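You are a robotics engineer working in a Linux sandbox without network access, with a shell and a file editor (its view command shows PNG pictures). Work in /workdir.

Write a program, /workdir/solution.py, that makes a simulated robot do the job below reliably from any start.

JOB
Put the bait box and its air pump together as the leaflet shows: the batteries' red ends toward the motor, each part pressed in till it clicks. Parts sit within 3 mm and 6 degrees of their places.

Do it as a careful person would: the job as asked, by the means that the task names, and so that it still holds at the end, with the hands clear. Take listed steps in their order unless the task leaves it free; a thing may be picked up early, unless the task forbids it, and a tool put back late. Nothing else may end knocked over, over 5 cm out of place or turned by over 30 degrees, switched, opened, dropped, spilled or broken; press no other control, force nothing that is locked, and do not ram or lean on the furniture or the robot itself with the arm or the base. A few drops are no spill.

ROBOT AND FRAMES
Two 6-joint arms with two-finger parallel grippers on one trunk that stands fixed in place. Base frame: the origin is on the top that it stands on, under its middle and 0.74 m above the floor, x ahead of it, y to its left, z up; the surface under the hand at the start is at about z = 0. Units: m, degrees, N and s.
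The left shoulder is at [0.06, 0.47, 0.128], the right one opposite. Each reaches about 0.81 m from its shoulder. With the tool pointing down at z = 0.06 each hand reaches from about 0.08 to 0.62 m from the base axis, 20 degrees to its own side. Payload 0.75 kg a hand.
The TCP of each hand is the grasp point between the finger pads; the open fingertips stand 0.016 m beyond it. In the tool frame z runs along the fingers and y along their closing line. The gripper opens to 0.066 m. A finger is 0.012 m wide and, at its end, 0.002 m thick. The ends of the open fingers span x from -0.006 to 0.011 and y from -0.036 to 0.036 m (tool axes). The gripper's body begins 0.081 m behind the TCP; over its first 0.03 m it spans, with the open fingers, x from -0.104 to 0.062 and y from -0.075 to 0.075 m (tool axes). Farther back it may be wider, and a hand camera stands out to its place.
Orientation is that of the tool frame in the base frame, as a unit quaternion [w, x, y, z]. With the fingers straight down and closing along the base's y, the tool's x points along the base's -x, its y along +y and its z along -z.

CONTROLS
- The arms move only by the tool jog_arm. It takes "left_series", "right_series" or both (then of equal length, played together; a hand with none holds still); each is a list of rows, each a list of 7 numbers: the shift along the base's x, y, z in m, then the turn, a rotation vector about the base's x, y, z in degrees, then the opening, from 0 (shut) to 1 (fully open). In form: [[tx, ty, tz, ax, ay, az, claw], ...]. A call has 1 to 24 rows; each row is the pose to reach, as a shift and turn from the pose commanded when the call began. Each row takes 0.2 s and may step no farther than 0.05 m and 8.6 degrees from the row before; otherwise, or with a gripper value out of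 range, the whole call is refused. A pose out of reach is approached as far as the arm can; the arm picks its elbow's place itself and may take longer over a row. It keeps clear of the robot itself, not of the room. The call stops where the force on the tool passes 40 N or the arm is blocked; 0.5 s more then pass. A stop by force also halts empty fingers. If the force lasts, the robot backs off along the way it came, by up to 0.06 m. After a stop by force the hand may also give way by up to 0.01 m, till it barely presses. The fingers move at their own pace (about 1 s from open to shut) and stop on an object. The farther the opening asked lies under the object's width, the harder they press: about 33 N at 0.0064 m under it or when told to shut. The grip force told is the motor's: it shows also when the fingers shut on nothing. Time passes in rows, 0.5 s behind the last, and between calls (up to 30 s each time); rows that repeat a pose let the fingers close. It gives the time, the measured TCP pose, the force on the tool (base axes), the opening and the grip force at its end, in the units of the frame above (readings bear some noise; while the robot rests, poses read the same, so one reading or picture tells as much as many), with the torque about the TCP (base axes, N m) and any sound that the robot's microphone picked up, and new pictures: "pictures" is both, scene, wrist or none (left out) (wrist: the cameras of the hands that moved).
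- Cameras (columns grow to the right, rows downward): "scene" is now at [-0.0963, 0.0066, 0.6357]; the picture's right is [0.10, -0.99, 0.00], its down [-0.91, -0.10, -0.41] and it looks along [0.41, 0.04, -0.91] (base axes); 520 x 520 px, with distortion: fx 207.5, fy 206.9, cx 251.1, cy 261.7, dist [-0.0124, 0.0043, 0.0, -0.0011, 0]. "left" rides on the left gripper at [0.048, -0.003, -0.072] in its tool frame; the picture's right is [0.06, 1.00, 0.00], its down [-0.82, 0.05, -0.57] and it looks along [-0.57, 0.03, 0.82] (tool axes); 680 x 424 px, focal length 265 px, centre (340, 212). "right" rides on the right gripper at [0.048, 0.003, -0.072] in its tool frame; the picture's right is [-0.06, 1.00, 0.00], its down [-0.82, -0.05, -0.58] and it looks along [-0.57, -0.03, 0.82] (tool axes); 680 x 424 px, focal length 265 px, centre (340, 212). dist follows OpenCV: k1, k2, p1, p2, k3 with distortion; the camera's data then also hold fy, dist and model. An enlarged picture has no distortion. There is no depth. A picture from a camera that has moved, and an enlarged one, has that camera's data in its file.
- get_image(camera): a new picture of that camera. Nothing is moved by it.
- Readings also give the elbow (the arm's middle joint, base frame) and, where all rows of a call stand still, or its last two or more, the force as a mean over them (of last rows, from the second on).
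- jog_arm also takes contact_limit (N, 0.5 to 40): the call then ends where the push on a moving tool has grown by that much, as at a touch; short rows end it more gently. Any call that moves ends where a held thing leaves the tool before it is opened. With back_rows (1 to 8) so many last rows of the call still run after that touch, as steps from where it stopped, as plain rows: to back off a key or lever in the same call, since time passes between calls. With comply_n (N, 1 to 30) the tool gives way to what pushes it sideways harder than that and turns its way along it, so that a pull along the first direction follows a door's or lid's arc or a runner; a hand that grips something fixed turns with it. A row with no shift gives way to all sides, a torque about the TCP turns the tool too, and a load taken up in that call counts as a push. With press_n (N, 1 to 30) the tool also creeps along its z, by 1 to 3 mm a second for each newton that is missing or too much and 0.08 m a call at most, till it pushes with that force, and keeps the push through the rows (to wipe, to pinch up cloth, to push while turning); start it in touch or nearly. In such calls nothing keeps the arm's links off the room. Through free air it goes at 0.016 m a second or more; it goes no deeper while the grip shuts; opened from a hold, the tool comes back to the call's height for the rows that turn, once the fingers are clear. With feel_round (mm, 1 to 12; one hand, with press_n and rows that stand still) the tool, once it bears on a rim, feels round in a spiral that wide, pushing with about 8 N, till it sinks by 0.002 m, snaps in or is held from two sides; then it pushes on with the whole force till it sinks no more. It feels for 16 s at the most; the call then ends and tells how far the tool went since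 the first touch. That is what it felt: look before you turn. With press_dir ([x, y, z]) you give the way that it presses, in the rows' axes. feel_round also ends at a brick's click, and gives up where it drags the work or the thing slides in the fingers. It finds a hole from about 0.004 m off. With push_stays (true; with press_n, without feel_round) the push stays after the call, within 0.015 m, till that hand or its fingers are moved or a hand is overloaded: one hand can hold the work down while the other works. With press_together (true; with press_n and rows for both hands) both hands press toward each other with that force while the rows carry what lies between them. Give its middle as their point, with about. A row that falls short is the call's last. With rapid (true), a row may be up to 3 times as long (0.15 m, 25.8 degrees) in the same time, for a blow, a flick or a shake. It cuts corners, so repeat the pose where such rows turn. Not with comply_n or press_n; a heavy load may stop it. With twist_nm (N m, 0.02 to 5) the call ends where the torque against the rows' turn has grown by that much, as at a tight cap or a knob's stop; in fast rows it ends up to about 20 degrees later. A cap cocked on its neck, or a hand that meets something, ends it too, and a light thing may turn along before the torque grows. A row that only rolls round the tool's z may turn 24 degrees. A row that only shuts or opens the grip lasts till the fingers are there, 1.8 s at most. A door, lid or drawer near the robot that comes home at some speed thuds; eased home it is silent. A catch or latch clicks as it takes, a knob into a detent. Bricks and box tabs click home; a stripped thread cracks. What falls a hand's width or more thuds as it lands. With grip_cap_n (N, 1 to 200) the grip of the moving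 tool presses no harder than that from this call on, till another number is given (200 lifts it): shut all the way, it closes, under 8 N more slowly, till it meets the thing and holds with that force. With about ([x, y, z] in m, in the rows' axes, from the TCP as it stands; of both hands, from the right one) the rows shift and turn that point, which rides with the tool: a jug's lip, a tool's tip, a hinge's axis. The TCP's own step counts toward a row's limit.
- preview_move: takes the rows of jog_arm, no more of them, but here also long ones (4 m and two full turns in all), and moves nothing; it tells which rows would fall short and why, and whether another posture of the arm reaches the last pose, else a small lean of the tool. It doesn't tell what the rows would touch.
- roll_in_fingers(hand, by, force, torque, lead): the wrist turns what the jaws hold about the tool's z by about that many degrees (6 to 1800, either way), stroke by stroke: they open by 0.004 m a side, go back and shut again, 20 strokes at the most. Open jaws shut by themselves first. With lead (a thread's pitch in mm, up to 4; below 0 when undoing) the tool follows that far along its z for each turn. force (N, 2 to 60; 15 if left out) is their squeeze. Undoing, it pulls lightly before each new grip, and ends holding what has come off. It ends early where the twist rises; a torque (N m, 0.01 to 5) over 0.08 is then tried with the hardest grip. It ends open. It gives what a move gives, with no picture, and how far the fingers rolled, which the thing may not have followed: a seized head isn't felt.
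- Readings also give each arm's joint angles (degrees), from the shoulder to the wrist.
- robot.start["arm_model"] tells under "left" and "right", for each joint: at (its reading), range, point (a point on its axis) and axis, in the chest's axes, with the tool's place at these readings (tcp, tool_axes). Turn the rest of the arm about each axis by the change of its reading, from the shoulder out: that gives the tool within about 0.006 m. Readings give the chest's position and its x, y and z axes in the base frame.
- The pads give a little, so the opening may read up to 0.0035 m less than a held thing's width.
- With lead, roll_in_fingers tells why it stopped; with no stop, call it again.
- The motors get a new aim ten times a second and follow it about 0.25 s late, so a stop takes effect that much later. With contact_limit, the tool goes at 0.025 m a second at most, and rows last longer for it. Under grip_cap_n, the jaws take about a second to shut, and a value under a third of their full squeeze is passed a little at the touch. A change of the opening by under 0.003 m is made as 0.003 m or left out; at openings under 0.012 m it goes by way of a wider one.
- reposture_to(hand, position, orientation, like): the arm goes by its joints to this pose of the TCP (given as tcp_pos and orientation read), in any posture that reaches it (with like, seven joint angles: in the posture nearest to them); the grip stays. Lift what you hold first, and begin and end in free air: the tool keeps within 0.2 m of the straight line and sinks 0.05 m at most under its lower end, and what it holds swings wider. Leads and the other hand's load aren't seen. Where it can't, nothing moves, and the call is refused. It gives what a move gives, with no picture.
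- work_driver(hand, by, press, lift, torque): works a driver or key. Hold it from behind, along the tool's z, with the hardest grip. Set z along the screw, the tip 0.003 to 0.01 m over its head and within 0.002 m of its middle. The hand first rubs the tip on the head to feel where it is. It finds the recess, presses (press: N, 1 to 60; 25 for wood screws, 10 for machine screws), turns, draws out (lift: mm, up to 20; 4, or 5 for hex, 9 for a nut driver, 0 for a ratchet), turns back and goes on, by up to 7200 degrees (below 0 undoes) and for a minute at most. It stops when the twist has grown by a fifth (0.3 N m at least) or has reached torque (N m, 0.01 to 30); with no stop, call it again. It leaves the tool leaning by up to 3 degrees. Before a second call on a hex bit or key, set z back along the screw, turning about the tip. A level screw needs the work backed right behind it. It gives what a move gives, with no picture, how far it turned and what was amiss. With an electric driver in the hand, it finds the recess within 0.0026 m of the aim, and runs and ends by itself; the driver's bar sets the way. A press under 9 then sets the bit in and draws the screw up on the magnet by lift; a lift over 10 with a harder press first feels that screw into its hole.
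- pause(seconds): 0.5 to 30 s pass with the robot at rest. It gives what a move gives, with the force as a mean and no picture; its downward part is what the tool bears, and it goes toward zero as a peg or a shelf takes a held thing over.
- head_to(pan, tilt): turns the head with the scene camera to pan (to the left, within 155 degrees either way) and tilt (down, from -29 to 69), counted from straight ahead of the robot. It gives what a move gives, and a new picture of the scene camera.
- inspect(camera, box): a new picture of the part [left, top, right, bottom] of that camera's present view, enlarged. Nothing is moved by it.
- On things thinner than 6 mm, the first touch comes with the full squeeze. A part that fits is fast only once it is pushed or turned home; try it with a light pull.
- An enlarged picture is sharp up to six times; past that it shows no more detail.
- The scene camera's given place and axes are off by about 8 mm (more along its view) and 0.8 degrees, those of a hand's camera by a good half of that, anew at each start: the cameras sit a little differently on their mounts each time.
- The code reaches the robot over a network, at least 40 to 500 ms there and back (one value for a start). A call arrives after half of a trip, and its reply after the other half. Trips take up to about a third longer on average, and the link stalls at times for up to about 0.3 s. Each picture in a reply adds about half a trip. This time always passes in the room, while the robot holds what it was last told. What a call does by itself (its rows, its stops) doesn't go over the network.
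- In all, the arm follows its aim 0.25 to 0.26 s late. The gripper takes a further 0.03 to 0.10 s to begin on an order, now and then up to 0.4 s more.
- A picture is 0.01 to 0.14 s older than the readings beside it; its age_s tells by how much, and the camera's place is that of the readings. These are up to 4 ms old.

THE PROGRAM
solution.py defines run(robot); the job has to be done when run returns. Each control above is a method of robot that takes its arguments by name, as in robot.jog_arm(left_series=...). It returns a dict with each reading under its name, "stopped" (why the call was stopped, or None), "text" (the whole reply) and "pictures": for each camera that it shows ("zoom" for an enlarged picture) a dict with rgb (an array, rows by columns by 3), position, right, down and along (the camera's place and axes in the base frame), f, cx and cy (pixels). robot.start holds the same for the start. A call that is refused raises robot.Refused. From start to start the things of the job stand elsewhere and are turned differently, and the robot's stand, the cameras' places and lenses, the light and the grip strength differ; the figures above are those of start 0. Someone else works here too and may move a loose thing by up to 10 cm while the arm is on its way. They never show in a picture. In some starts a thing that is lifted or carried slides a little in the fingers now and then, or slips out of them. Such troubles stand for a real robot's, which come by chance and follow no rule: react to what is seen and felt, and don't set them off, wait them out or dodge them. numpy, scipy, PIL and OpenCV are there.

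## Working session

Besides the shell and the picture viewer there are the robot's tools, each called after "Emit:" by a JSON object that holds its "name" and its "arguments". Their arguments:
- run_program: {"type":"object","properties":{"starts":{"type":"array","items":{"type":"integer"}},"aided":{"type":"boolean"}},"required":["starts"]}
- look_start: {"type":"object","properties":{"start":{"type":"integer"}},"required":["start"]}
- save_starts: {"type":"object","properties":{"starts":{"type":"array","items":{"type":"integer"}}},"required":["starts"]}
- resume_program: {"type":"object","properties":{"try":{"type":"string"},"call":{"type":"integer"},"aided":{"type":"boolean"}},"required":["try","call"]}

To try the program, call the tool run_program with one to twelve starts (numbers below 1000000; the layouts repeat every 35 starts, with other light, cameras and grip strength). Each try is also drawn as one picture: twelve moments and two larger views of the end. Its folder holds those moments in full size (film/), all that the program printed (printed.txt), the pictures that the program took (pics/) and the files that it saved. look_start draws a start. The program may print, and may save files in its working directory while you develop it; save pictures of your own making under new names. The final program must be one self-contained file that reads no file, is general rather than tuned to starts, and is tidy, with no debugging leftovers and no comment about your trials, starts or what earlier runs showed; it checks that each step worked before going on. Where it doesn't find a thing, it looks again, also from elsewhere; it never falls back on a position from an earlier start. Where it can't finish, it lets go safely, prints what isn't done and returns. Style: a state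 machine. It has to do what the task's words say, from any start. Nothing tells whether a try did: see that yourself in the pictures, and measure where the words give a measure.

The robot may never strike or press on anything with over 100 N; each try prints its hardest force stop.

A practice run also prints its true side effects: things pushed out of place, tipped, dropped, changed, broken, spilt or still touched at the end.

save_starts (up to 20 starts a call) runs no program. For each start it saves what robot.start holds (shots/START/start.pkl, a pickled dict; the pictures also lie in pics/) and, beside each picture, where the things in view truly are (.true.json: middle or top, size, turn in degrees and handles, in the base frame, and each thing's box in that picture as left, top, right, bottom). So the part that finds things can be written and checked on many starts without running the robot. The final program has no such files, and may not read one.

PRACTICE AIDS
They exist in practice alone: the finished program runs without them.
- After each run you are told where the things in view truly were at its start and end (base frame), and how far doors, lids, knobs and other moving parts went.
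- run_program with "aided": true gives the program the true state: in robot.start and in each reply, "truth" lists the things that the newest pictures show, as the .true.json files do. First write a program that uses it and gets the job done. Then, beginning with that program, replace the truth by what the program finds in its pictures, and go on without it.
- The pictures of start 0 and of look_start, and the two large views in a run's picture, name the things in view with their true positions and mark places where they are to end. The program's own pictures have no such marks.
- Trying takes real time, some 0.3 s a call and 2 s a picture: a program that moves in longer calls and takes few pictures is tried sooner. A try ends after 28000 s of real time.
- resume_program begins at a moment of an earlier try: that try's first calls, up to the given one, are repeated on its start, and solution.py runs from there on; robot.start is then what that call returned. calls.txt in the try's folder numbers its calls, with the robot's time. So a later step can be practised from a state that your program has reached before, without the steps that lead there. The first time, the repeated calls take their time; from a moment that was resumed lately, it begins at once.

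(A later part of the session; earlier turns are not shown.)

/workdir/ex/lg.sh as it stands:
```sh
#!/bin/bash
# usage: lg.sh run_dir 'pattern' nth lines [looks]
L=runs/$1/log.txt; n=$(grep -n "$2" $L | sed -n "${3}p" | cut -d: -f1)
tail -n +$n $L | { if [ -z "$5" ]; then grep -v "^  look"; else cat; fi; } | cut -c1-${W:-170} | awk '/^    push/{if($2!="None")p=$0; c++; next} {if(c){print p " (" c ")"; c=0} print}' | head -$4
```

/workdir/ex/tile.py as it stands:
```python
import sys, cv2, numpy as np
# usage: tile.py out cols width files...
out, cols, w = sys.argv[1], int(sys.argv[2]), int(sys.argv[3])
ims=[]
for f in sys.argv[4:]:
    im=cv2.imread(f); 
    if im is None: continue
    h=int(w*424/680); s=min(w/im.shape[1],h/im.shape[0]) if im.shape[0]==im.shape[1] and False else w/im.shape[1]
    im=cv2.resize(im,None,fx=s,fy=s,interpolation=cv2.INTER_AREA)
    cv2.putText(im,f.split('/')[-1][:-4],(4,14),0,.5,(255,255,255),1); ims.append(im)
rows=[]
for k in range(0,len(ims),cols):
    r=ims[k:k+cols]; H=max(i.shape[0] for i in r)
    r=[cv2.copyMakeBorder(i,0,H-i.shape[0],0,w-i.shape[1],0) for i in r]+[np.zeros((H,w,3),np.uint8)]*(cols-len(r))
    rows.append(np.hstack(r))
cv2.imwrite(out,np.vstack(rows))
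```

```bash
cd /workdir && cat src/d_vision.py
```

```text
# ---------------------------------------------------------------- pictures

TABLE_COLOUR = np.array([5.22, 5.01, 4.71])
SWELLING = 0.4  # pixels
WORK_AREA = np.array([[-0.06, -0.54], [0.75, 0.63]])


def soft(value):
    return 0.5 + 0.5 * np.tanh(value)


def tint(logs, colour):
    """How far log RGB values lean to a colour; about zero on the colour's border, one well inside it."""
    red, blue = logs[..., 0] - logs[..., 1], logs[..., 2] - logs[..., 1]
    light = logs.max(-1)
    if colour == GREEN:
        return np.minimum((-red - 0.06) / 0.12, (0.04 - blue) / 0.08)
    if colour == YELLOW:
        return np.minimum((-blue - 1.3 * red - 0.27) / 0.2, (red + 0.12) / 0.08)
    if colour == RED:
        return (red + 0.8 * blue - 0.2) / 0.18
    if colour == BLUE:
        return np.minimum((blue - red - 0.25) / 0.25, (blue - 0.06) / 0.12)
    if colour == WOOD:
        return np.min([(red - blue - 0.28) / 0.12, (red - 0.02) / 0.08, -tint(logs, RED), -tint(logs, YELLOW)], 0)
    if colour == PALE:
        # Glare adds white to the wood, so what is left of a bright pixel's hue counts for more.
        warmth = np.maximum((red - blue) * np.exp(3 * np.maximum(logs.mean(-1) - TABLE_COLOUR.mean(), 0)), blue - red)
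        return np.min([(0.35 - warmth) / 0.14, (red + 0.12) / 0.05, (light - 4.3) / 0.3], 0)
    return (5.3 - light) / 0.4 - np.maximum(light - logs.min(-1) - 0.2, 0) / 0.16 - np.maximum(-red - 0.1, 0) / 0.1


def camera_frame(picture):
    """The camera's pose as read, with x to the right, y down and z along the view."""
    axes = np.c_[picture['right'], picture['down'], picture['along']]
    return pose(picture['position'], Rotation.from_matrix(axes).as_matrix())


class View:
    """A picture, and the link that stands for its pinhole camera."""

    def __init__(self, picture, camera):
        self.rgb, self.focal = picture['rgb'], picture['f']
        self.centre = np.array([picture['cx'], picture['cy']]) - 0.5
        self.camera, self.frame = camera, camera.frame
        self.logs = np.log(cv2.GaussianBlur(self.rgb.astype(np.float32), (0, 0), 0.6) + 10) - camera.colour_cast
        self.size = np.array(self.rgb.shape[1::-1])
        self.robot = []
        self.masked = np.zeros(self.rgb.shape[:2], np.uint8)

    @property
    def eye(self):
        return self.frame[:3, 3]

    def project(self, points):
        local = carry(inverse(self.frame), points)
        depth = np.maximum(local[..., 2], 0.005)
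        return local[..., :2] / depth[..., None] * self.focal + self.centre, depth

    def rays(self, pixels):
        flat = (np.asarray(pixels, float) - self.centre) / self.focal
        return unit(np.concatenate([flat, np.ones_like(flat[..., :1])], -1)) @ self.frame[:3, :3].T

    def at_height(self, pixels, height):
        rays = self.rays(pixels)
        return self.eye + rays * ((height - self.eye[2]) / np.minimum(rays[..., 2:], -1e-3))

    def grid(self, stride, first=(0, 0), last=None):
        """Pixels a stride apart, from a first cell of the grid to a last one."""
        last = self.size // stride if last is None else last
        return np.stack(np.meshgrid(*map(np.arange, first, last)), -1) * stride

    def over_table(self, pixels, height=0.0):
        spots = self.at_height(pixels, height)[..., :2]
        return self.shows(pixels) & ((spots > WORK_AREA[0]) & (spots < WORK_AREA[1])).all(-1)

    def balance(self):
        """Learn the camera's brightness and colour cast from the wood of the table."""
        pixels = self.grid(4)
        pixels = pixels[self.over_table(pixels) & (self.rays(pixels)[..., 2] < -0.6)]
        logs = self.logs[pixels[:, 1], pixels[:, 0]]
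        wood = logs[logs[:, 0] - logs[:, 2] > 0.28]
        if len(wood) > 200:
            excess = (np.median(wood, 0) - TABLE_COLOUR).astype(np.float32)
            self.logs, self.camera.colour_cast = self.logs - excess, self.camera.colour_cast + excess

    def mask(self, points):
        """Leave out the part of the picture that the hull of these points covers."""
        hull = cv2.convexHull(np.clip(self.project(points)[0], -9000, 9000).astype(np.int32))
        cv2.fillConvexPoly(self.masked, hull, 1)
        cv2.polylines(self.masked, [hull], True, 1, 7)

    def shows(self, pixels, margin=4):
        inside = ((pixels >= margin) & (pixels < self.size - margin)).all(-1)
        spots = np.clip(pixels, 0, self.size - 1).astype(int)
        return inside & (self.masked[spots[..., 1], spots[..., 0]] == 0)


@dataclass
class Edges:
    """The visible outline points of some bodies in one view."""
    view: View
    points: np.ndarray
    normals: np.ndarray
    inside: np.ndarray
    outside: np.ndarray
    length: float

    @property
    def extent(self):
        return len(self.points) * self.length

    def projected(self):
        """Pixels, outward directions in the picture, and pixels per metre."""
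        pixels, depth = self.view.project(self.points)
        local = self.normals @ self.view.frame[:3, :3]
        return pixels, unit(local[:, :2]), self.view.focal / depth

    def slopes(self, pivot):
        """How each point moves along its outward direction, in pixels, when the bodies are nudged about the pivot."""
        pixels, outward, scale = self.projected()
        slant = (outward * (pixels - self.view.centre)).sum(1) / self.view.focal
        gradient = (np.c_[outward, -slant] * scale[:, None]) @ self.view.frame[:3, :3].T
        return np.c_[gradient, np.cross(self.points - pivot, gradient)]

    def response(self, reach):
        """For each point and each offset within reach: how well an edge there fits the colours expected."""
        pixels, outward, _ = self.projected()
        offsets = np.arange(-reach - 3, reach + 4)
        spots = (pixels[:, None] + offsets[:, None] * outward[:, None]).astype(np.float32)
        along = (outward[:, None, ::-1] * (1, -1)).astype(np.float32)
        logs = np.mean([cv2.remap(self.view.logs, spots + k * along, None, cv2.INTER_LINEAR,
                                  borderMode=cv2.BORDER_REPLICATE) for k in (-1, 0, 1)], 0)
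        values = np.exp(logs / 2)
        strength = norm(values[:, 4:-2] - values[:, 2:-4])
        inner, outer = (logs[:, :-6] + logs[:, 1:-5]) / 2, (logs[:, 6:] + logs[:, 5:-1]) / 2
        match = np.zeros_like(strength)
        for colour in np.unique(self.inside):
            rows = self.inside == colour
            own, beyond = tint(inner[rows], colour), tint(outer[rows], colour)
            match[rows] = soft(3 * own + 1) * soft(3 * (own - beyond) - 2) * soft(2 + (colour == DARK) * 2 - 2 * beyond)
        for colour in set(self.outside) & set(VIVID):
            rows = self.outside == colour
            match[rows] *= 0.15 + 0.85 * soft(2 * tint(outer[rows], colour) + 1.5)
        return strength, match * np.tanh(strength / 0.8) * self.view.shows(spots[:, 3:-3])

    def candidates(self, reach):
        """Offsets and scores of the three best edges near each point."""
        strength, score = self.response(reach)
        before, middle, after = strength[:, :-2], strength[:, 1:-1], strength[:, 2:]
        peaks = np.where((middle >= before) & (middle > after), score[:, 1:-1], 0)
        best = np.argsort(-peaks, axis=1)[:, :3]
        before, middle, after, peaks = (np.take_along_axis(a, best, 1) for a in (before, middle, after, peaks))
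        fine = 0.5 * (before - after) / np.minimum(before - 2 * middle + after, -1e-6)
        return best - reach + 1 + np.clip(fine, -0.5, 0.5), peaks


def visible_edges(view, bodies, others):
    """The outline of the bodies where it stands against another colour and nothing hides it."""
    depth = min(max(norm(body.frame[:3, 3] - view.eye), 0.1) for body in bodies)
    step = np.clip(5 * depth / view.focal, 1.2 * MM, 4 * MM)
    points, normals, inside = (np.concatenate(a) for a in zip(*[body.outline(view.eye, step) for body in bodies]))
    pixels, depth = view.project(points)
    near = view.shows(pixels) & (depth > 0.02)
    points, normals, inside = points[near], normals[near], inside[near]
    one_pixel = normals * depth[near, None] / view.focal
    beside, within = points + 0.3 * MM * normals + 1.5 * one_pixel - view.eye, points - 3 * one_pixel - view.eye
    met, outside = cast([*bodies, *others, *view.robot], view.eye, unit(beside))
    keep = (met > norm(beside) - 2.5 * MM) & (outside != inside) & ~((outside == ROBOT) & (inside == DARK))
    met, _ = cast([*others, *view.robot], view.eye, unit(within))
    keep &= (met > norm(within) - 2.5 * MM) & ((inside != OTHER) | np.isin(outside, VIVID))
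    keep &= np.isin(inside, VIVID) | (outside != NOTHING) | view.over_table(pixels[near])
    own = cast(bodies, view.eye, unit(points - normals * 0.5 * MM - view.eye))[1]
    keep &= (own == inside) | (own == NOTHING)
    plain = inside == OTHER
    normals[plain], inside[plain], outside[plain] = -normals[plain], outside[plain], OTHER
    return Edges(view, points[keep], normals[keep], inside[keep], outside[keep], step)


# ---------------------------------------------------------------- fitting shapes to pictures

@dataclass
class Fit:
    """A fitted pose, with the share and the length of the visible outline that lie on edges there."""
    frame: np.ndarray
    evidence: np.ndarray
    share: float
    length: float


def coarse_step(outlines, pivot, covariance, random):
    """Search the prior's range at random for the nudge that lays the outlines on matching edges."""
    root = np.linalg.cholesky(covariance)
    tables = []
    for edges in outlines:
        slopes = edges.slopes(pivot)
        reach = int(np.clip(2.5 * np.percentile(norm(slopes @ root), 80), 6, 90))
        tables.append((slopes, reach, edges.response(reach)[1].astype(np.float32)))
    best = np.zeros((1, 6))
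    for width in (1.0, 0.5, 0.25, 0.12, 0.06):
        trials = np.vstack([best, best[random.integers(len(best), size=700)] + width * random.normal(size=(700, 6))])
        total = -0.004 * (trials ** 2).sum(1) * sum(len(slopes) for slopes, _, _ in tables)
        for slopes, reach, score in tables:
            blur = max(1.0, width * reach / 8)
            widened = cv2.GaussianBlur(cv2.dilate(score, np.ones((1, 2 * int(blur / 2) + 1), np.uint8)),
                                       (2 * int(3 * blur) + 1, 1), blur)
            offsets = np.rint(trials @ (slopes @ root).T).astype(int)
            found = widened[np.arange(len(slopes)), np.clip(offsets + reach, 0, 2 * reach)]
            total += (found * (np.abs(offsets) <= reach)).sum(1)
        best = trials[np.argsort(-total)[:12]]
    return root @ best[0]


def fit(bodies, frame, prior, views, others=(), search=True):
    """Move bodies that ride on a frame until their outlines lie on the pictures' edges.

    The prior is the information on the frame as given; the evidence returned is that of the pictures alone.
    Blur makes outlines look a little swollen or shrunk, which is fitted along as a seventh unknown.
    """
    start, result = frame, Fit(frame, np.zeros((6, 6)), 0.0, 0.0)
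    mounts = [inverse(frame) @ body.frame for body in bodies]

    def outlines():
        moved = [body.at(frame @ mount) for body, mount in zip(bodies, mounts)]
        return [edges for edges in (visible_edges(view, moved, others) for view in views) if len(edges.points) > 3]

    random = np.random.default_rng(0)
    for narrowing in (1.0, 0.15) if search else ():
        if seen := outlines():
            frame = nudged(frame, coarse_step(seen, frame[:3, 3], np.linalg.inv(prior) * narrowing, random))
    for reach, widths in ((10, (5, 4, 3, 2)), (6, (3, 2, 1.5, 1)), (4, (1.5, 1, 1, 1))):
        if not (seen := outlines()):
            return result
        slopes = np.pad(np.vstack([edges.slopes(frame[:3, 3]) for edges in seen]), ((0, 0), (0, 1)), constant_values=1)
        offsets, scores = (np.vstack(a) for a in zip(*[edges.candidates(reach) for edges in seen]))
        noise = np.concatenate([np.hypot(0.5, 0.2 * MM * edges.projected()[2]) for edges in seen])
        lengths = np.concatenate([np.full(len(edges.points), edges.length) for edges in seen])
        step, behind, known = np.zeros(7), np.r_[difference(frame, start), 0], block_diag(prior, SWELLING ** -2)
        for width in widths:
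            misses = offsets - (slopes @ step)[:, None]
            likely = scores * np.exp(-0.5 * (misses / (1.3 * width * noise[:, None])) ** 2)
            likely /= likely.sum(1, keepdims=True) + 0.15
            weight = likely.sum(1) * lengths / 0.012 / noise ** 2
            evidence = slopes.T @ (slopes * weight[:, None])
            pull = slopes.T @ ((likely * misses).sum(1) * lengths / 0.012 / noise ** 2)
            step += np.linalg.solve(evidence + known, pull - known @ (behind + step))
        frame = nudged(frame, step[:6])
        evidence = evidence[:6, :6] - np.outer(evidence[6, :6], evidence[6, :6]) / (evidence[6, 6] + known[6, 6])
        close = ((np.abs(offsets - (slopes @ step)[:, None]) < 2.2 * noise[:, None]) & (scores > 0.15)).any(1)
        result = Fit(frame, evidence, lengths[close].sum() / lengths.sum(), lengths[close].sum())
    return result
```

```bash
cd /workdir && grep -H "checked False True" runs/*/log.txt | cut -c1-150; echo; grep -h -o "'heard': '[^']*'" runs/*/log.txt | sort | uniq -c; echo; grep -H "TROUBLE" runs/02[2-5]*/log.txt | cut -c1-160; grep -c "checked True" runs/*/log.txt | awk -F: '{s+=$2} END {print s}'
```

```text
runs/021_start39/log.txt:  checked False True [ 0.6 -2.9  0.9] [ 5.   0.7 -0.7]
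runs/025_start108/log.txt:  checked False True [0. 0. 0.] [-0. -0.  0.]

      1 'heard': 'pop'
    616 'heard': 'snap'
     24 'heard': 'thud'
      5 'heard': 'thud, thud'

runs/022_start36/log.txt:  TROUBLE the battery has moved
runs/022_start38/log.txt:  TROUBLE the box has moved
runs/022_start38/log.txt:  TROUBLE the left arm would fall short
runs/022_start45/log.txt:  TROUBLE the right arm stopped in row 8 (right hand): the held thing left the tool; the commanded pose is now the measured one
runs/023_start71/log.txt:  TROUBLE the pipe is not seen in the hand
runs/023_start71/log.txt:  TROUBLE the pipe is not seen in the hand
runs/023_start71/log.txt:  TROUBLE there is no place to lay the pipe down
runs/023_start71/log.txt:  TROUBLE there is no place to lay the pipe down
runs/023_start71/log.txt:  TROUBLE there is no place to lay the pipe down
runs/023_start71/log.txt:  TROUBLE the pipe has moved
runs/023_start72/log.txt:  TROUBLE the right arm stopped in row 5 (right hand): the held thing left the tool; the commanded pose is now the measured one
runs/023_start72/log.txt:  TROUBLE the right arm would fall short
runs/023_start76/log.txt:  TROUBLE the right arm stopped in row 5 (right hand): the held thing left the tool; the commanded pose is now the measured one
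runs/023_start77/log.txt:  TROUBLE the fingers missed the plug
runs/023_start80/log.txt:  TROUBLE the plug has moved
runs/024_start84/log.txt:  TROUBLE the left arm stopped in row 5 (left hand): the held thing left the tool; the commanded pose is now the measured one
runs/024_start85/log.txt:  TROUBLE the lid has moved
runs/024_start85/log.txt:  TROUBLE the right arm would fall short
runs/024_start88/log.txt:  TROUBLE the lid has moved
runs/024_start90/log.txt:  TROUBLE the left arm would fall short
runs/024_start91/log.txt:  TROUBLE the right arm stopped in row 5 (right hand): the held thing left the tool; the commanded pose is now the measured one
runs/024_start91/log.txt:  TROUBLE the right arm stopped in row 5 (right hand): the held thing left the tool; the commanded pose is now the measured one
runs/025_start106/log.txt:  TROUBLE the left arm stopped in row 5 (left hand): the held thing left the tool; the commanded pose is now the measured one
runs/025_start106/log.txt:  TROUBLE the left arm stopped in row 11 (left hand): the held thing left the tool; the commanded pose is now the measured one
runs/025_start108/log.txt:  TROUBLE the right arm fell short
runs/025_start108/log.txt:  TROUBLE the left arm fell short
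runs/025_start109/log.txt:  TROUBLE the right arm stopped in row 5 (right hand): the held thing left the tool; the commanded pose is now the measured one
runs/025_start110/log.txt:  TROUBLE the left arm stopped in row 4 (left hand): the held thing left the tool; the commanded pose is now the measured one
runs/025_start110/log.txt:  TROUBLE the right arm stopped in row 5 (right hand): the held thing left the tool; the commanded pose is now the measured one
runs/025_start112/log.txt:  TROUBLE the left arm stopped in row 10 (left hand): the held thing left the tool; the commanded pose is now the measured one
runs/025_start114/log.txt:  TROUBLE the battery has moved
runs/025_start92/log.txt:  TROUBLE the pump has moved
runs/025_start92/log.txt:  TROUBLE the right arm would fall short
runs/025_start94/log.txt:  TROUBLE the right arm stopped in row 5 (right hand): the held thing left the tool; the commanded pose is now the measured one
589
```

```bash
cd /workdir && W=200 ex/lg.sh 025_start109 '== TAKE lid' 1 40 1; echo ......; W=200 ex/lg.sh 025_start113 '== TAKE cover' 1 70 1
```

```text
== TAKE lid left call 61 t 78 
  hold 1 from [249 300   0]/[  0   0 -97] to [199  24  78]/[   0    0 -105] seat
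  look 32 scene: lid 0.88/628 d0.7,0.2 x5; cove 1.00/120 d0.4,0.0 x0
  look 33 left: NO-box 0.00/0 d0.0,0.0 x0; lid 0.96/695 d1.1,0.2 x1; cove 0.98/376 d0.9,0.0 x0; plug 0.95/144 d0.4,0.0 x0
  look 34 scene: lid 0.71/474 d0.4,0.2 x4; cove 1.00/120 d0.2,0.0 x0
  look 35 left: NO-box 0.00/0 d0.0,0.0 x0; lid 0.96/560 d0.3,0.1 x0; cove 1.00/384 d0.5,0.1 x0; plug 1.00/60 d0.2,0.0 x0
  settle 1 [ 0.3  0.  13.   0.4  0.2 -0.3] -> [ 0.1  0.1  0.6 -0.2  0.1  0.2]
  settle 1 [ 0.2  0.1 20.6 -0.2  0.1  0.2] -> [-0.7  0.3  0.2 -0.  -0.1 -0.1]
  look 36 scene: lid 1.00/630 d0.5,0.4 x0; cove 1.00/196 d0.1,0.0 x0
  look 37 left: NO-box 0.00/0 d0.0,0.0 x0; lid 0.99/483 d0.4,0.1 x0; cove 0.99/304 d0.9,0.0 x0; plug 1.00/100 d0.2,0.0 x0
== CARRY lid left call 75 t 95 
  look 38 scene: NO-box 0.01/3 d1.0,0.0 x0; lid 0.99/625 d1.6,0.3 x0; pump 1.00/54 d1.7,0.0 x0; batt 0.78/132 d0.6,0.1 x0
  look 39 left: NO-box 0.00/0 d0.2,0.0 x0; lid 1.00/488 d0.3,0.2 x0; pump 0.95/80 d0.4,0.1 x0; cove 1.00/60 d1.4,0.1 x0; batt 0.76/104 d0.7,0.0 x1
  look 40 scene: NO-box 0.00/0 d0.0,0.0 x0; lid 0.99/628 d0.6,0.0 x0; pump 1.00/54 d1.6,0.0 x0; batt 0.78/129 d0.6,0.1 x0
  look 41 left: NO-box 0.29/20 d10.5,3.4 x3; lid 1.00/485 d0.1,0.0 x0; pump 0.95/84 d0.3,0.0 x0; cove 1.00/60 d0.2,0.0 x0; batt 0.71/96 d0.2,0.0 x0
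  misfit [ 3.9 -0.1 54.2] [ 0.1  0.6 -0.3] in hand [-0.8 -0.7 -0.6 -0.3  0.3 -0.1] w 0.0133
== SEARCH lid left call 81 t 99 
  locate box False 0.0s
  look 42 left: 
  look 43 scene: pump 0.86/584 d2.8,0.1 x0; cove 1.00/384 d0.8,0.1 x0; plug 0.89/220 d0.5,0.0 x0; NO-batt 0.58/144 d0.2,0.0 x0
  look 44 scene: lid 0.95/252 d1.1,0.4 x0; cove 1.00/384 d0.8,0.0 x0; plug 0.89/220 d0.5,0.0 x0
  look 45 scene: pump 0.87/588 d2.7,0.1 x0; NO-batt 0.59/144 d0.2,0.0 x0; batt 0.94/180 d0.9,0.0 x0; pipe 0.99/352 d0.6,0.1 x0
  locate box [271  -6   0]/[ 0  0 75] 0.6s
  look 46 scene: box 0.98/656 d1.9,0.0 x0
  locate battery [378 -97  13]/[   0    0 -106] 1.4s
  look 47 scene: batt 0.94/128 d0.4,0.9 x0
  TRUTH bait box [265  -8  43] y75 t0; bait box lid [312 476 272] y-90 t2; air pump [ 218 -190   20] y-35 t90; battery [ 227 -341   13] y131 t0; battery [372 -98  13] y-106 t0; battery cover [464 266 
== CARRY lid left call 87 t 107 
  look 48 scene: box 0.99/258 d3.3,0.0 x1; lid 1.00/635 d0.8,0.3 x0; pump 0.91/155 d2.0,0.0 x0
  look 49 left: box 1.00/64 d0.8,0.1 x0; lid 0.98/478 d0.7,0.2 x0; pump 0.97/128 d0.5,0.0 x0; cove 1.00/224 d1.4,0.1 x0
  misfit [ 1.6 -2.8 51.1] [-0.1  1.5  0. ] in hand [-0.8 -0.8 -0.7 -0.3  0.3 -0.1] w 0.0133
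== INSERT lid left call 92 t 116 
  settle 2 [-3.2 -0.8 32.1  1.4 -0.3  0. ] -> [ 0.8  0.5  1.3 -0.1  0.   0.2]
  look 50 scene: box 1.00/238 d3.7,0.0 x1; lid 0.99/647 d0.5,0.3 x1; pump 0.95/115 d2.3,0.0 x0
  look 51 left: lid 1.00/488 d0.2,0.1 x0; pump 0.91/276 d0.4,0.1 x0; cove 1.00/160 d0.9,0.1 x0
  misfit [-0.8  0.5 20.1] [-0.   0.   0.1] in hand [-0.8 -0.8 -0.6 -0.2  0.3 -0.1] w 0.0133
  settle 7 [0.6 0.6 9.1 0.  0.  0.1] -> [-0.1  0.6 -1.1  0.1  0.   0. ]
    push 5.4 [-0.6  0.7 -0.2  0.1  0.1 -0.1] [1.6, -5.2, 2.0] 0.0133 (7)
  look 52 scene: box 0.98/195 d3.3,0.1 x1; lid 0.97/638 d0.9,0.2 x0; pump 1.00/95 d1.7,0.0 x0
  look 53 left: lid 0.99/486 d0.1,0.1 x0; pump 0.93/360 d0.5,0.1 x0; cove 1.00/104 d0.6,0.0 x0; pipe 1.00/44 d0.1,0.0 x0
......
== TAKE cover left call 325 t 323 
  hold 4 from [520 217   0]/[ 0  0 -5] to [222 -17 102]/[  0   0 -36] seat
  look 97 left: cove 1.00/310 d0.6,0.2 x0; plug 0.96/88 d0.8,0.1 x1
  look 98 scene: cove 1.00/298 d0.4,0.1 x0; plug 1.00/163 d2.8,0.1 x1
  look 99 left: cove 1.00/272 d0.8,0.1 x0; plug 0.94/58 d0.7,0.1 x1
  look 100 scene: cove 1.00/256 d0.5,0.1 x0; plug 1.00/163 d2.9,0.1 x1
  settle 1 [-4.6  0.9 14.7  0.   0.1 -0.1] -> [ 0.2 -0.1 -0.1 -0.3 -0.   0.1]
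  settle 5 [-4.9  0.3 19.2 -0.3 -0.   0.1] -> [ 0.4 -0.7  0.4 -0.1 -0.2  0.2]
  look 101 left: cove 1.00/215 d1.6,0.5 x0
  look 102 scene: cove 1.00/160 d0.9,0.3 x0; plug 0.98/126 d2.4,0.1 x0
== CARRY cover left call 345 t 344 
  look 103 left: lid 0.91/168 d0.7,0.1 x0; NO-cove 0.43/92 d3.5,3.9 x3; plug 0.95/216 d1.3,0.1 x0
  look 104 scene: box 0.89/252 d0.5,0.0 x0; lid 0.98/678 d0.4,0.1 x0; pump 0.80/207 d1.6,0.0 x0; cove 1.00/117 d0.6,0.3 x0; batt 0.97/98 d0.4,0.2 x0
  refit cover False [0. 0. 0. 0. 0. 0.]
  look 105 left: 
  misfit [ 3.4 -0.6 69.6] [-0.2 -1.2  0.1] in hand [ 0.3 -0.2  2.  -0.5 -0.4  0.1] w 0.0389
== INSERT cover left call 349 t 350 
  settle 2 [ 2.3 -2.3 23.5 -0.9 -0.9  0.1] -> [-0.6  0.2 -2.   0.3  0.3  0.1]
  look 106 left: lid 1.00/160 d0.5,0.0 x0; NO-cove 0.41/87 d0.3,0.4 x1; plug 0.94/176 d0.9,0.1 x0
  look 107 scene: box 0.89/264 d0.5,0.0 x0; lid 0.99/658 d0.6,0.0 x0; pump 0.82/231 d1.5,0.0 x0; cove 0.79/89 d0.6,0.3 x0; batt 1.00/43 d0.1,0.0 x0
  refit cover False [0. 0. 0. 0. 0. 0.]
  look 108 left: 
  misfit [-0.6  0.  44.2] [0.1 0.2 0.3] in hand [ 0.4 -0.1  2.  -0.4 -0.1 -0. ] w 0.0389
  settle 3 [-0.5  0.5  6.2  0.2  0.1  0.3] -> [-0.4  0.1 -1.7 -0.   0.2  0.3]
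    push 0 [-0.4  0.7 -0.3 -0.   0.1 -0.1] [0.2, -2.8, 3.2] 0.0389 (5)
  look 109 left: lid 1.00/184 d0.4,0.2 x0; NO-cove 0.45/94 d1.1,1.2 x2; plug 0.92/136 d0.6,0.0 x0
  look 110 scene: box 0.87/253 d0.5,0.1 x0; lid 0.99/673 d0.5,0.0 x0; pump 0.92/163 d0.4,0.1 x0; cove 0.96/67 d0.2,0.2 x0
  refit cover False [0. 0. 0. 0. 0. 0.]
  look 111 left: 
  misfit [-1.2  0.6 26.4] [-0.1 -0.  -0.1] in hand [ 0.5 -0.1  2.1 -0.4  0.1 -0. ] w 0.0389
== INSERT cover left call 363 t 360 
  settle 2 [-0.6  1.2 -0.  -0.1 -0.  -0.1] -> [ 0.1 -0.2  0.6 -0.1 -0.1  0.1]
  look 112 left: lid 1.00/180 d0.0,0.0 x0; NO-cove 0.46/98 d0.4,0.8 x0; plug 0.95/140 d0.6,0.0 x0
  look 113 scene: box 0.87/256 d0.5,0.0 x0; lid 0.98/670 d0.5,0.0 x0; pump 0.90/158 d0.2,0.0 x0; cove 0.93/67 d0.4,0.1 x0
  refit cover False [0. 0. 0. 0. 0. 0.]
  look 114 left: 
  misfit [ 0.2 -0.1 27. ] [-0.1 -0.   0.1] in hand [ 0.6 -0.1  2.1 -0.4  0.  -0.1] w 0.0389
  settle 6 [ 0.1 -0.1  3.  -0.1  0.   0.1] -> [-0.2 -0.4 -1.1 -0.1  0.   0. ]
    push 6 [-0.8  1.   3.6  0.1  0.  -0.3] [-2.3, 1.2, 6.0] 0.0389 (8)
  look 115 left: lid 1.00/180 d0.1,0.1 x0; NO-cove 0.51/107 d2.2,2.9 x2; plug 0.94/128 d0.8,0.0 x0
  look 116 scene: box 0.87/253 d0.3,0.1 x0; lid 0.99/670 d0.6,0.0 x0; pump 1.00/116 d0.3,0.1 x0; cove 0.93/73 d0.5,1.8 x0
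  refit cover False [0. 0. 0. 0. 0. 0.]
  look 117 left: 
  misfit [-1.9  0.6 17.6] [ 0.2 -1.6 -0.1] in hand [ 1.  -0.1  2.3 -0.3  1.8 -0.2] w 0.0389
== INSERT cover left call 384 t 377 dodge [ 0.27 -0.19 -0.04]
  settle 2 [-2.4  3.1 -0.  -0.3 -1.2 -0.2] -> [-0.3  0.3 -0.4  0.1  0.2 -0.2]
  look 118 left: lid 1.00/181 d0.2,0.0 x0; NO-cove 0.46/94 d1.6,1.5 x1; plug 0.94/124 d1.0,0.1 x1
  look 119 scene: box 0.89/262 d1.0,0.0 x0; lid 0.98/648 d0.5,0.1 x0; pump 0.93/158 d0.2,0.0 x0; cove 1.00/75 d0.2,0.1 x0
  refit cover False [0. 0. 0. 0. 0. 0.]
  look 120 left: 
  misfit [-0.3 -0.3 26.8] [ 0.   0.2 -0.3] in hand [ 1.1 -0.1  2.5 -0.3  1.7 -0.1] w 0.0389
  settle 2 [-0.5  0.3  2.8  0.1  0.2 -0.2] -> [ 0.2 -0.2 -0.4  0.  -0.   0.3]
    push 0 [ 0.1  0.5 -0.3  0.1  0.  -0.3] [-0.5, -0.7, 3.7] 0.0389 (5)
  look 121 left: lid 1.00/179 d0.1,0.0 x0; NO-pump 0.11/5 d0.0,0.0 x0; NO-cove 0.48/100 d1.3,1.1 x1; plug 0.93/100 d0.7,0.1 x0
  look 122 scene: box 0.88/256 d0.7,0.1 x0; lid 0.99/673 d0.6,0.0 x0; pump 0.96/74 d0.7,0.0 x0; cove 1.00/95 d0.5,0.4 x0
  refit cover False [0. 0. 0. 0. 0. 0.]
  look 123 left: 
  misfit [-0.1  0.2 13.7] [-0.  -0.3 -0.2] in hand [ 1.1 -0.   2.3 -0.2  2.1 -0.2] w 0.0389
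== INSERT cover left call 397 t 386 dodge [ 0.27 -0.19 -0.04]
== PUSH cover left call 397 t 386 
    push 6.1 [ 0.5  0.1  0.1 -0.1 -0.3 -0. ] [0.6, -2.1, 10.2] 0.0389 (10)
  call 408 t396 {} stopped: None {'heard': 'snap'} F [2.4, -8.4, 15.0] w 0.0389
    push 8.3 [ 0.   0.4 -0.8 -0.1 -0.3 -0. ] [2.4, -8.4, 15.0] 0.0389 (2)
== CHECK cover left call 412 t 400 
  look 124 left: lid 0.97/452 d0.2,0.1 x0; NO-pump 0.45/53 d0.0,0.0 x0; cove 0.95/252 d0.8,0.6 x0; plug 0.90/108 d0.7,0.0 x0; NO-pipe 0.55/44 d0.1,0.0 x0
  look 125 scene: box 0.88/256 d0.6,0.0 x0; lid 0.98/656 d0.5,0.0 x0; cove 1.00/215 d0.5,0.3 x0
  checked True True [-0.2 -0.1 -0.1] [ 0.3 -0.5 -0.2]
  TRUTH bait box [217 -58  43] y144 t0; bait box lid [217 -58  97] y-36 t0; air pump [240 -28 120] y-36 t0; battery [200   1 115] y-36 t4; battery [244 -31 115] y-36 t7; battery cover [222 -15 119] y1
== CHOOSE cover left call 414 t 400 
  look 126 scene: pipe 0.87/324 d3.3,0.1 x0
```

```bash
cd /workdir && R=runs/025_start113 && python3 ex/tile.py v/a.png 2 800 $R/o101.jpg $R/o103.jpg $R/o106.jpg $R/o118.jpg; W=200 ex/lg.sh 021_start39 'checked False True' 1 1; grep -n "checked False True" runs/021_start39/log.txt; grep -n "pop" runs/*/log.txt | head
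```

```text
  checked False True [ 0.6 -2.9  0.9] [ 5.   0.7 -0.7]
193:  checked False True [ 0.6 -2.9  0.9] [ 5.   0.7 -0.7]
runs/025_start108/log.txt:518:  call 530 t533 {} stopped: None {'heard': 'pop'} F [-7.7, 17.8, -3.8] w 0.0244
```

View /workdir/v/a.png

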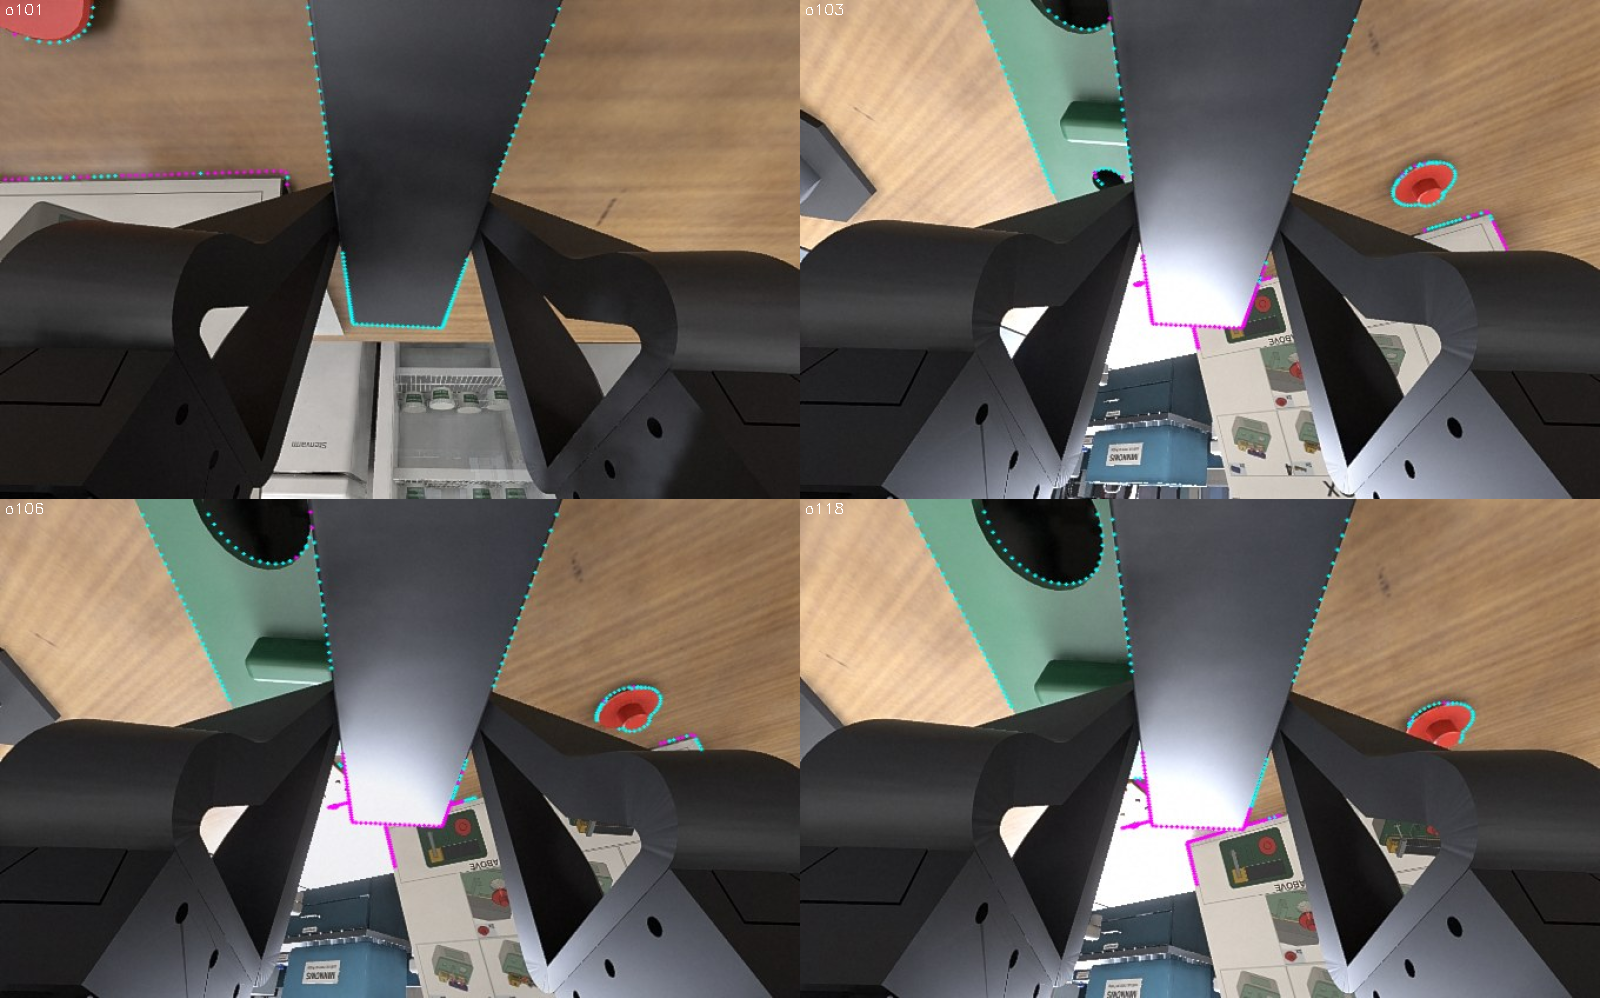

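```bash
cd /workdir && sed -n '150,235p' runs/021_start39/log.txt | cut -c1-260 | awk '/^    push/{if($2!="None")p=$0; c++; next} {if(c){print p " (" c ")"; c=0} print}'
```

```text
  hold 18 from [ 220 -218   20]/[  30 -110 -110] to [237  14  92]/[   0    0 -105] seat
  look 51 right: pump 0.84/729 d0.6,0.5 x1
  look 52 right: pump 0.89/686 d0.3,0.3 x0
  settle 1 [-5.   9.1 10.2 -0.1  0.3 -0.2] -> [-0.1 -0.4  1.5 -0.1  0.1 -0.2]
  settle 1 [-7.3 11.8 15.7 -0.1  0.1 -0.2] -> [ 0.5 -0.7  0.9 -0.   0.   0.3]
  look 53 right: pump 0.92/506 d1.4,0.4 x0; batt 0.69/44 d0.5,0.0 x0
== CARRY pump right call 165 t 211 
  look 54 right: lid 1.00/214 d1.2,0.1 x0; pump 0.96/409 d0.4,0.6 x0
  look 55 scene: box 0.89/186 d3.9,0.0 x1; lid 1.00/709 d0.9,0.1 x0; pump 0.95/754 d2.6,0.7 x4; batt 0.95/139 d0.7,0.0 x0
  misfit [-4.6  0.6 60.2] [-1.5 -1.5 -1. ] in hand [ 0.1  0.3 -0.5 -0.1  0.5  0. ] w 0.0412
== INSERT pump right call 170 t 220 
  settle 2 [ 2.3  4.3 43.9 -1.1  1.8 -1. ] -> [-0.8 -0.3 -1.3 -0.1  0.3  0.3]
  look 56 right: lid 0.96/163 d0.7,0.3 x1; pump 0.96/427 d0.3,0.1 x0
  look 57 scene: box 0.85/181 d3.6,0.0 x0; lid 0.99/708 d0.6,0.1 x0; pump 0.93/746 d3.5,0.3 x9; batt 1.00/88 d0.0,0.0 x0
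  misfit [ 0.4 -0.3 15.5] [-0.3 -0.1  0.2] in hand [ 0.1  0.4 -0.5 -0.1  0.5  0.1] w 0.0412
  settle 2 [-0.2 -0.2  7.4  0.   0.3  0.2] -> [ 0.4  0.2 -0.6 -0.1 -0.4  0.1]
    push 6 [ 0.4 -1.2  0.3  0.3  0.1  0.2] [0.4, -1.6, 9.7] 0.0412 (8)
  look 58 right: lid 0.96/310 d0.9,0.3 x0; pump 0.75/327 d0.7,2.7 x1
  misfit [ 0.1 -0.4  1.7] [2.2 0.6 0.5] in hand [-0.1  2.2 -1.6 -2.7  0.3 -0. ] w 0.0412
== INSERT pump right call 185 t 233 
== PUSH pump right call 185 t 233 
    push 17.3 [-0.7  0.   1.1  0.6 -0.2  0.3] [-1.3, -3.7, 22.0] 0.0412 (9)
  call 195 t243 {} stopped: None {'heard': 'snap'} F [-0.5, -2.2, 23.1] w 0.0412
    push 19.7 [-0.9  0.   0.8  0.3 -0.3  0.2] [-0.5, -2.2, 23.1] 0.0412 (2)
== CHECK pump right call 199 t 247 
  look 59 right: lid 0.92/548 d0.5,0.3 x1; AGAIN; pump 0.75/552 d0.2,0.7 x0
  look 60 scene: box 0.85/181 d3.4,0.1 x1; lid 1.00/806 d0.3,0.1 x0; AGAIN; NO-pump 0.95/830 d1.9,2.7 x31; batt 0.94/216 d1.7,0.1 x0
  checked False True [ 0.6 -2.9  0.9] [ 5.   0.7 -0.7]
  TRUTH bait box [194  22  43] y75 t0; bait box lid [194  22  97] y-105 t0; air pump [230  12 120] y-105 t0; battery [ 227 -341   13] y131 t0; battery [372 -98  13] y-106 t0; battery cover [464 266  17] y-169 t0; air pipe [ 436 -302   77] y-93 t3; hatch plug [
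== CHOOSE pump right call 201 t 247 
== TAKE pump right call 201 t 247 
  hold 1 from [237  12  94]/[   4   -4 -106] to [236  13  92]/[   0    0 -105] seat
  look 61 right: lid 0.91/576 d2.2,0.4 x3; NO-pump 0.84/806 d0.5,2.8 x30; cove 1.00/384 d1.3,0.2 x1; plug 0.81/52 d0.3,0.0 x0; batt 0.97/224 d0.6,0.1 x1
  refit pump True [-0.7  0.  -0.9  0.3  4.2  0.9]
  look 62 right: pump 0.87/806 d0.3,0.1 x0
  look 63 right: lid 0.99/598 d1.4,0.2 x2; pump 0.83/730 d0.5,0.3 x1; cove 1.00/384 d0.4,0.0 x0; batt 0.95/208 d0.2,0.0 x0
  settle 1 [-0.7 -0.5 15.1 -0.5 -0.1 -0.3] -> [-1.4 -0.3  0.   0.4  0.2  0.1]
  settle 2 [-1.6 -0.3 20.   0.4  0.2  0.1] -> [ 0.7 -0.1 -0.5 -0.1 -0.2  0. ]
== INSERT pump right call 213 t 264 
  settle 3 [-0.8 -2.4 -0.1 -1.1 -0.2  0.2] -> [ 0.7  0.7 -0.2  0.  -0.2 -0.2]
  look 64 right: AGAIN; lid 0.97/473 d6.7,1.1 x7; pump 0.84/550 d1.4,0.8 x0; cove 1.00/184 d2.9,0.3 x5; batt 0.94/196 d4.7,1.1 x21
  look 65 scene: box 0.70/140 d1.4,0.2 x4; AGAIN; NO-lid 0.97/795 d6.0,0.4 x207; pump 0.96/468 d4.0,0.6 x2
  misfit [-1.9  1.7  5.4] [ 0.8 -0.5 -0.1] in hand [ 0.3 -0.  -2.9 -0.1  0.9  0.4] w 0.0392
  settle 5 [ 2.2  1.3 -2.7 -0.7 -0.6 -0.1] -> [ 0.  -0.2  1.7  0.  -0.2  0. ]
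    push 6 [-0.  -0.2 -0.4  0.1  0.  -0. ] [2.0, 5.9, 1.8] 0.0392 (8)
  look 66 right: lid 0.98/468 d1.0,0.6 x2; pump 0.89/570 d0.7,0.6 x0; cove 1.00/176 d4.1,0.5 x10; batt 0.96/196 d2.6,0.3 x5
  misfit [-0.1  0.7  0.4] [-0.  -0.2  0.2] in hand [ 0.5  0.1 -2.8 -0.4  1.5  0.3] w 0.0392
== INSERT pump right call 232 t 279 
== PUSH pump right call 232 t 279 
```

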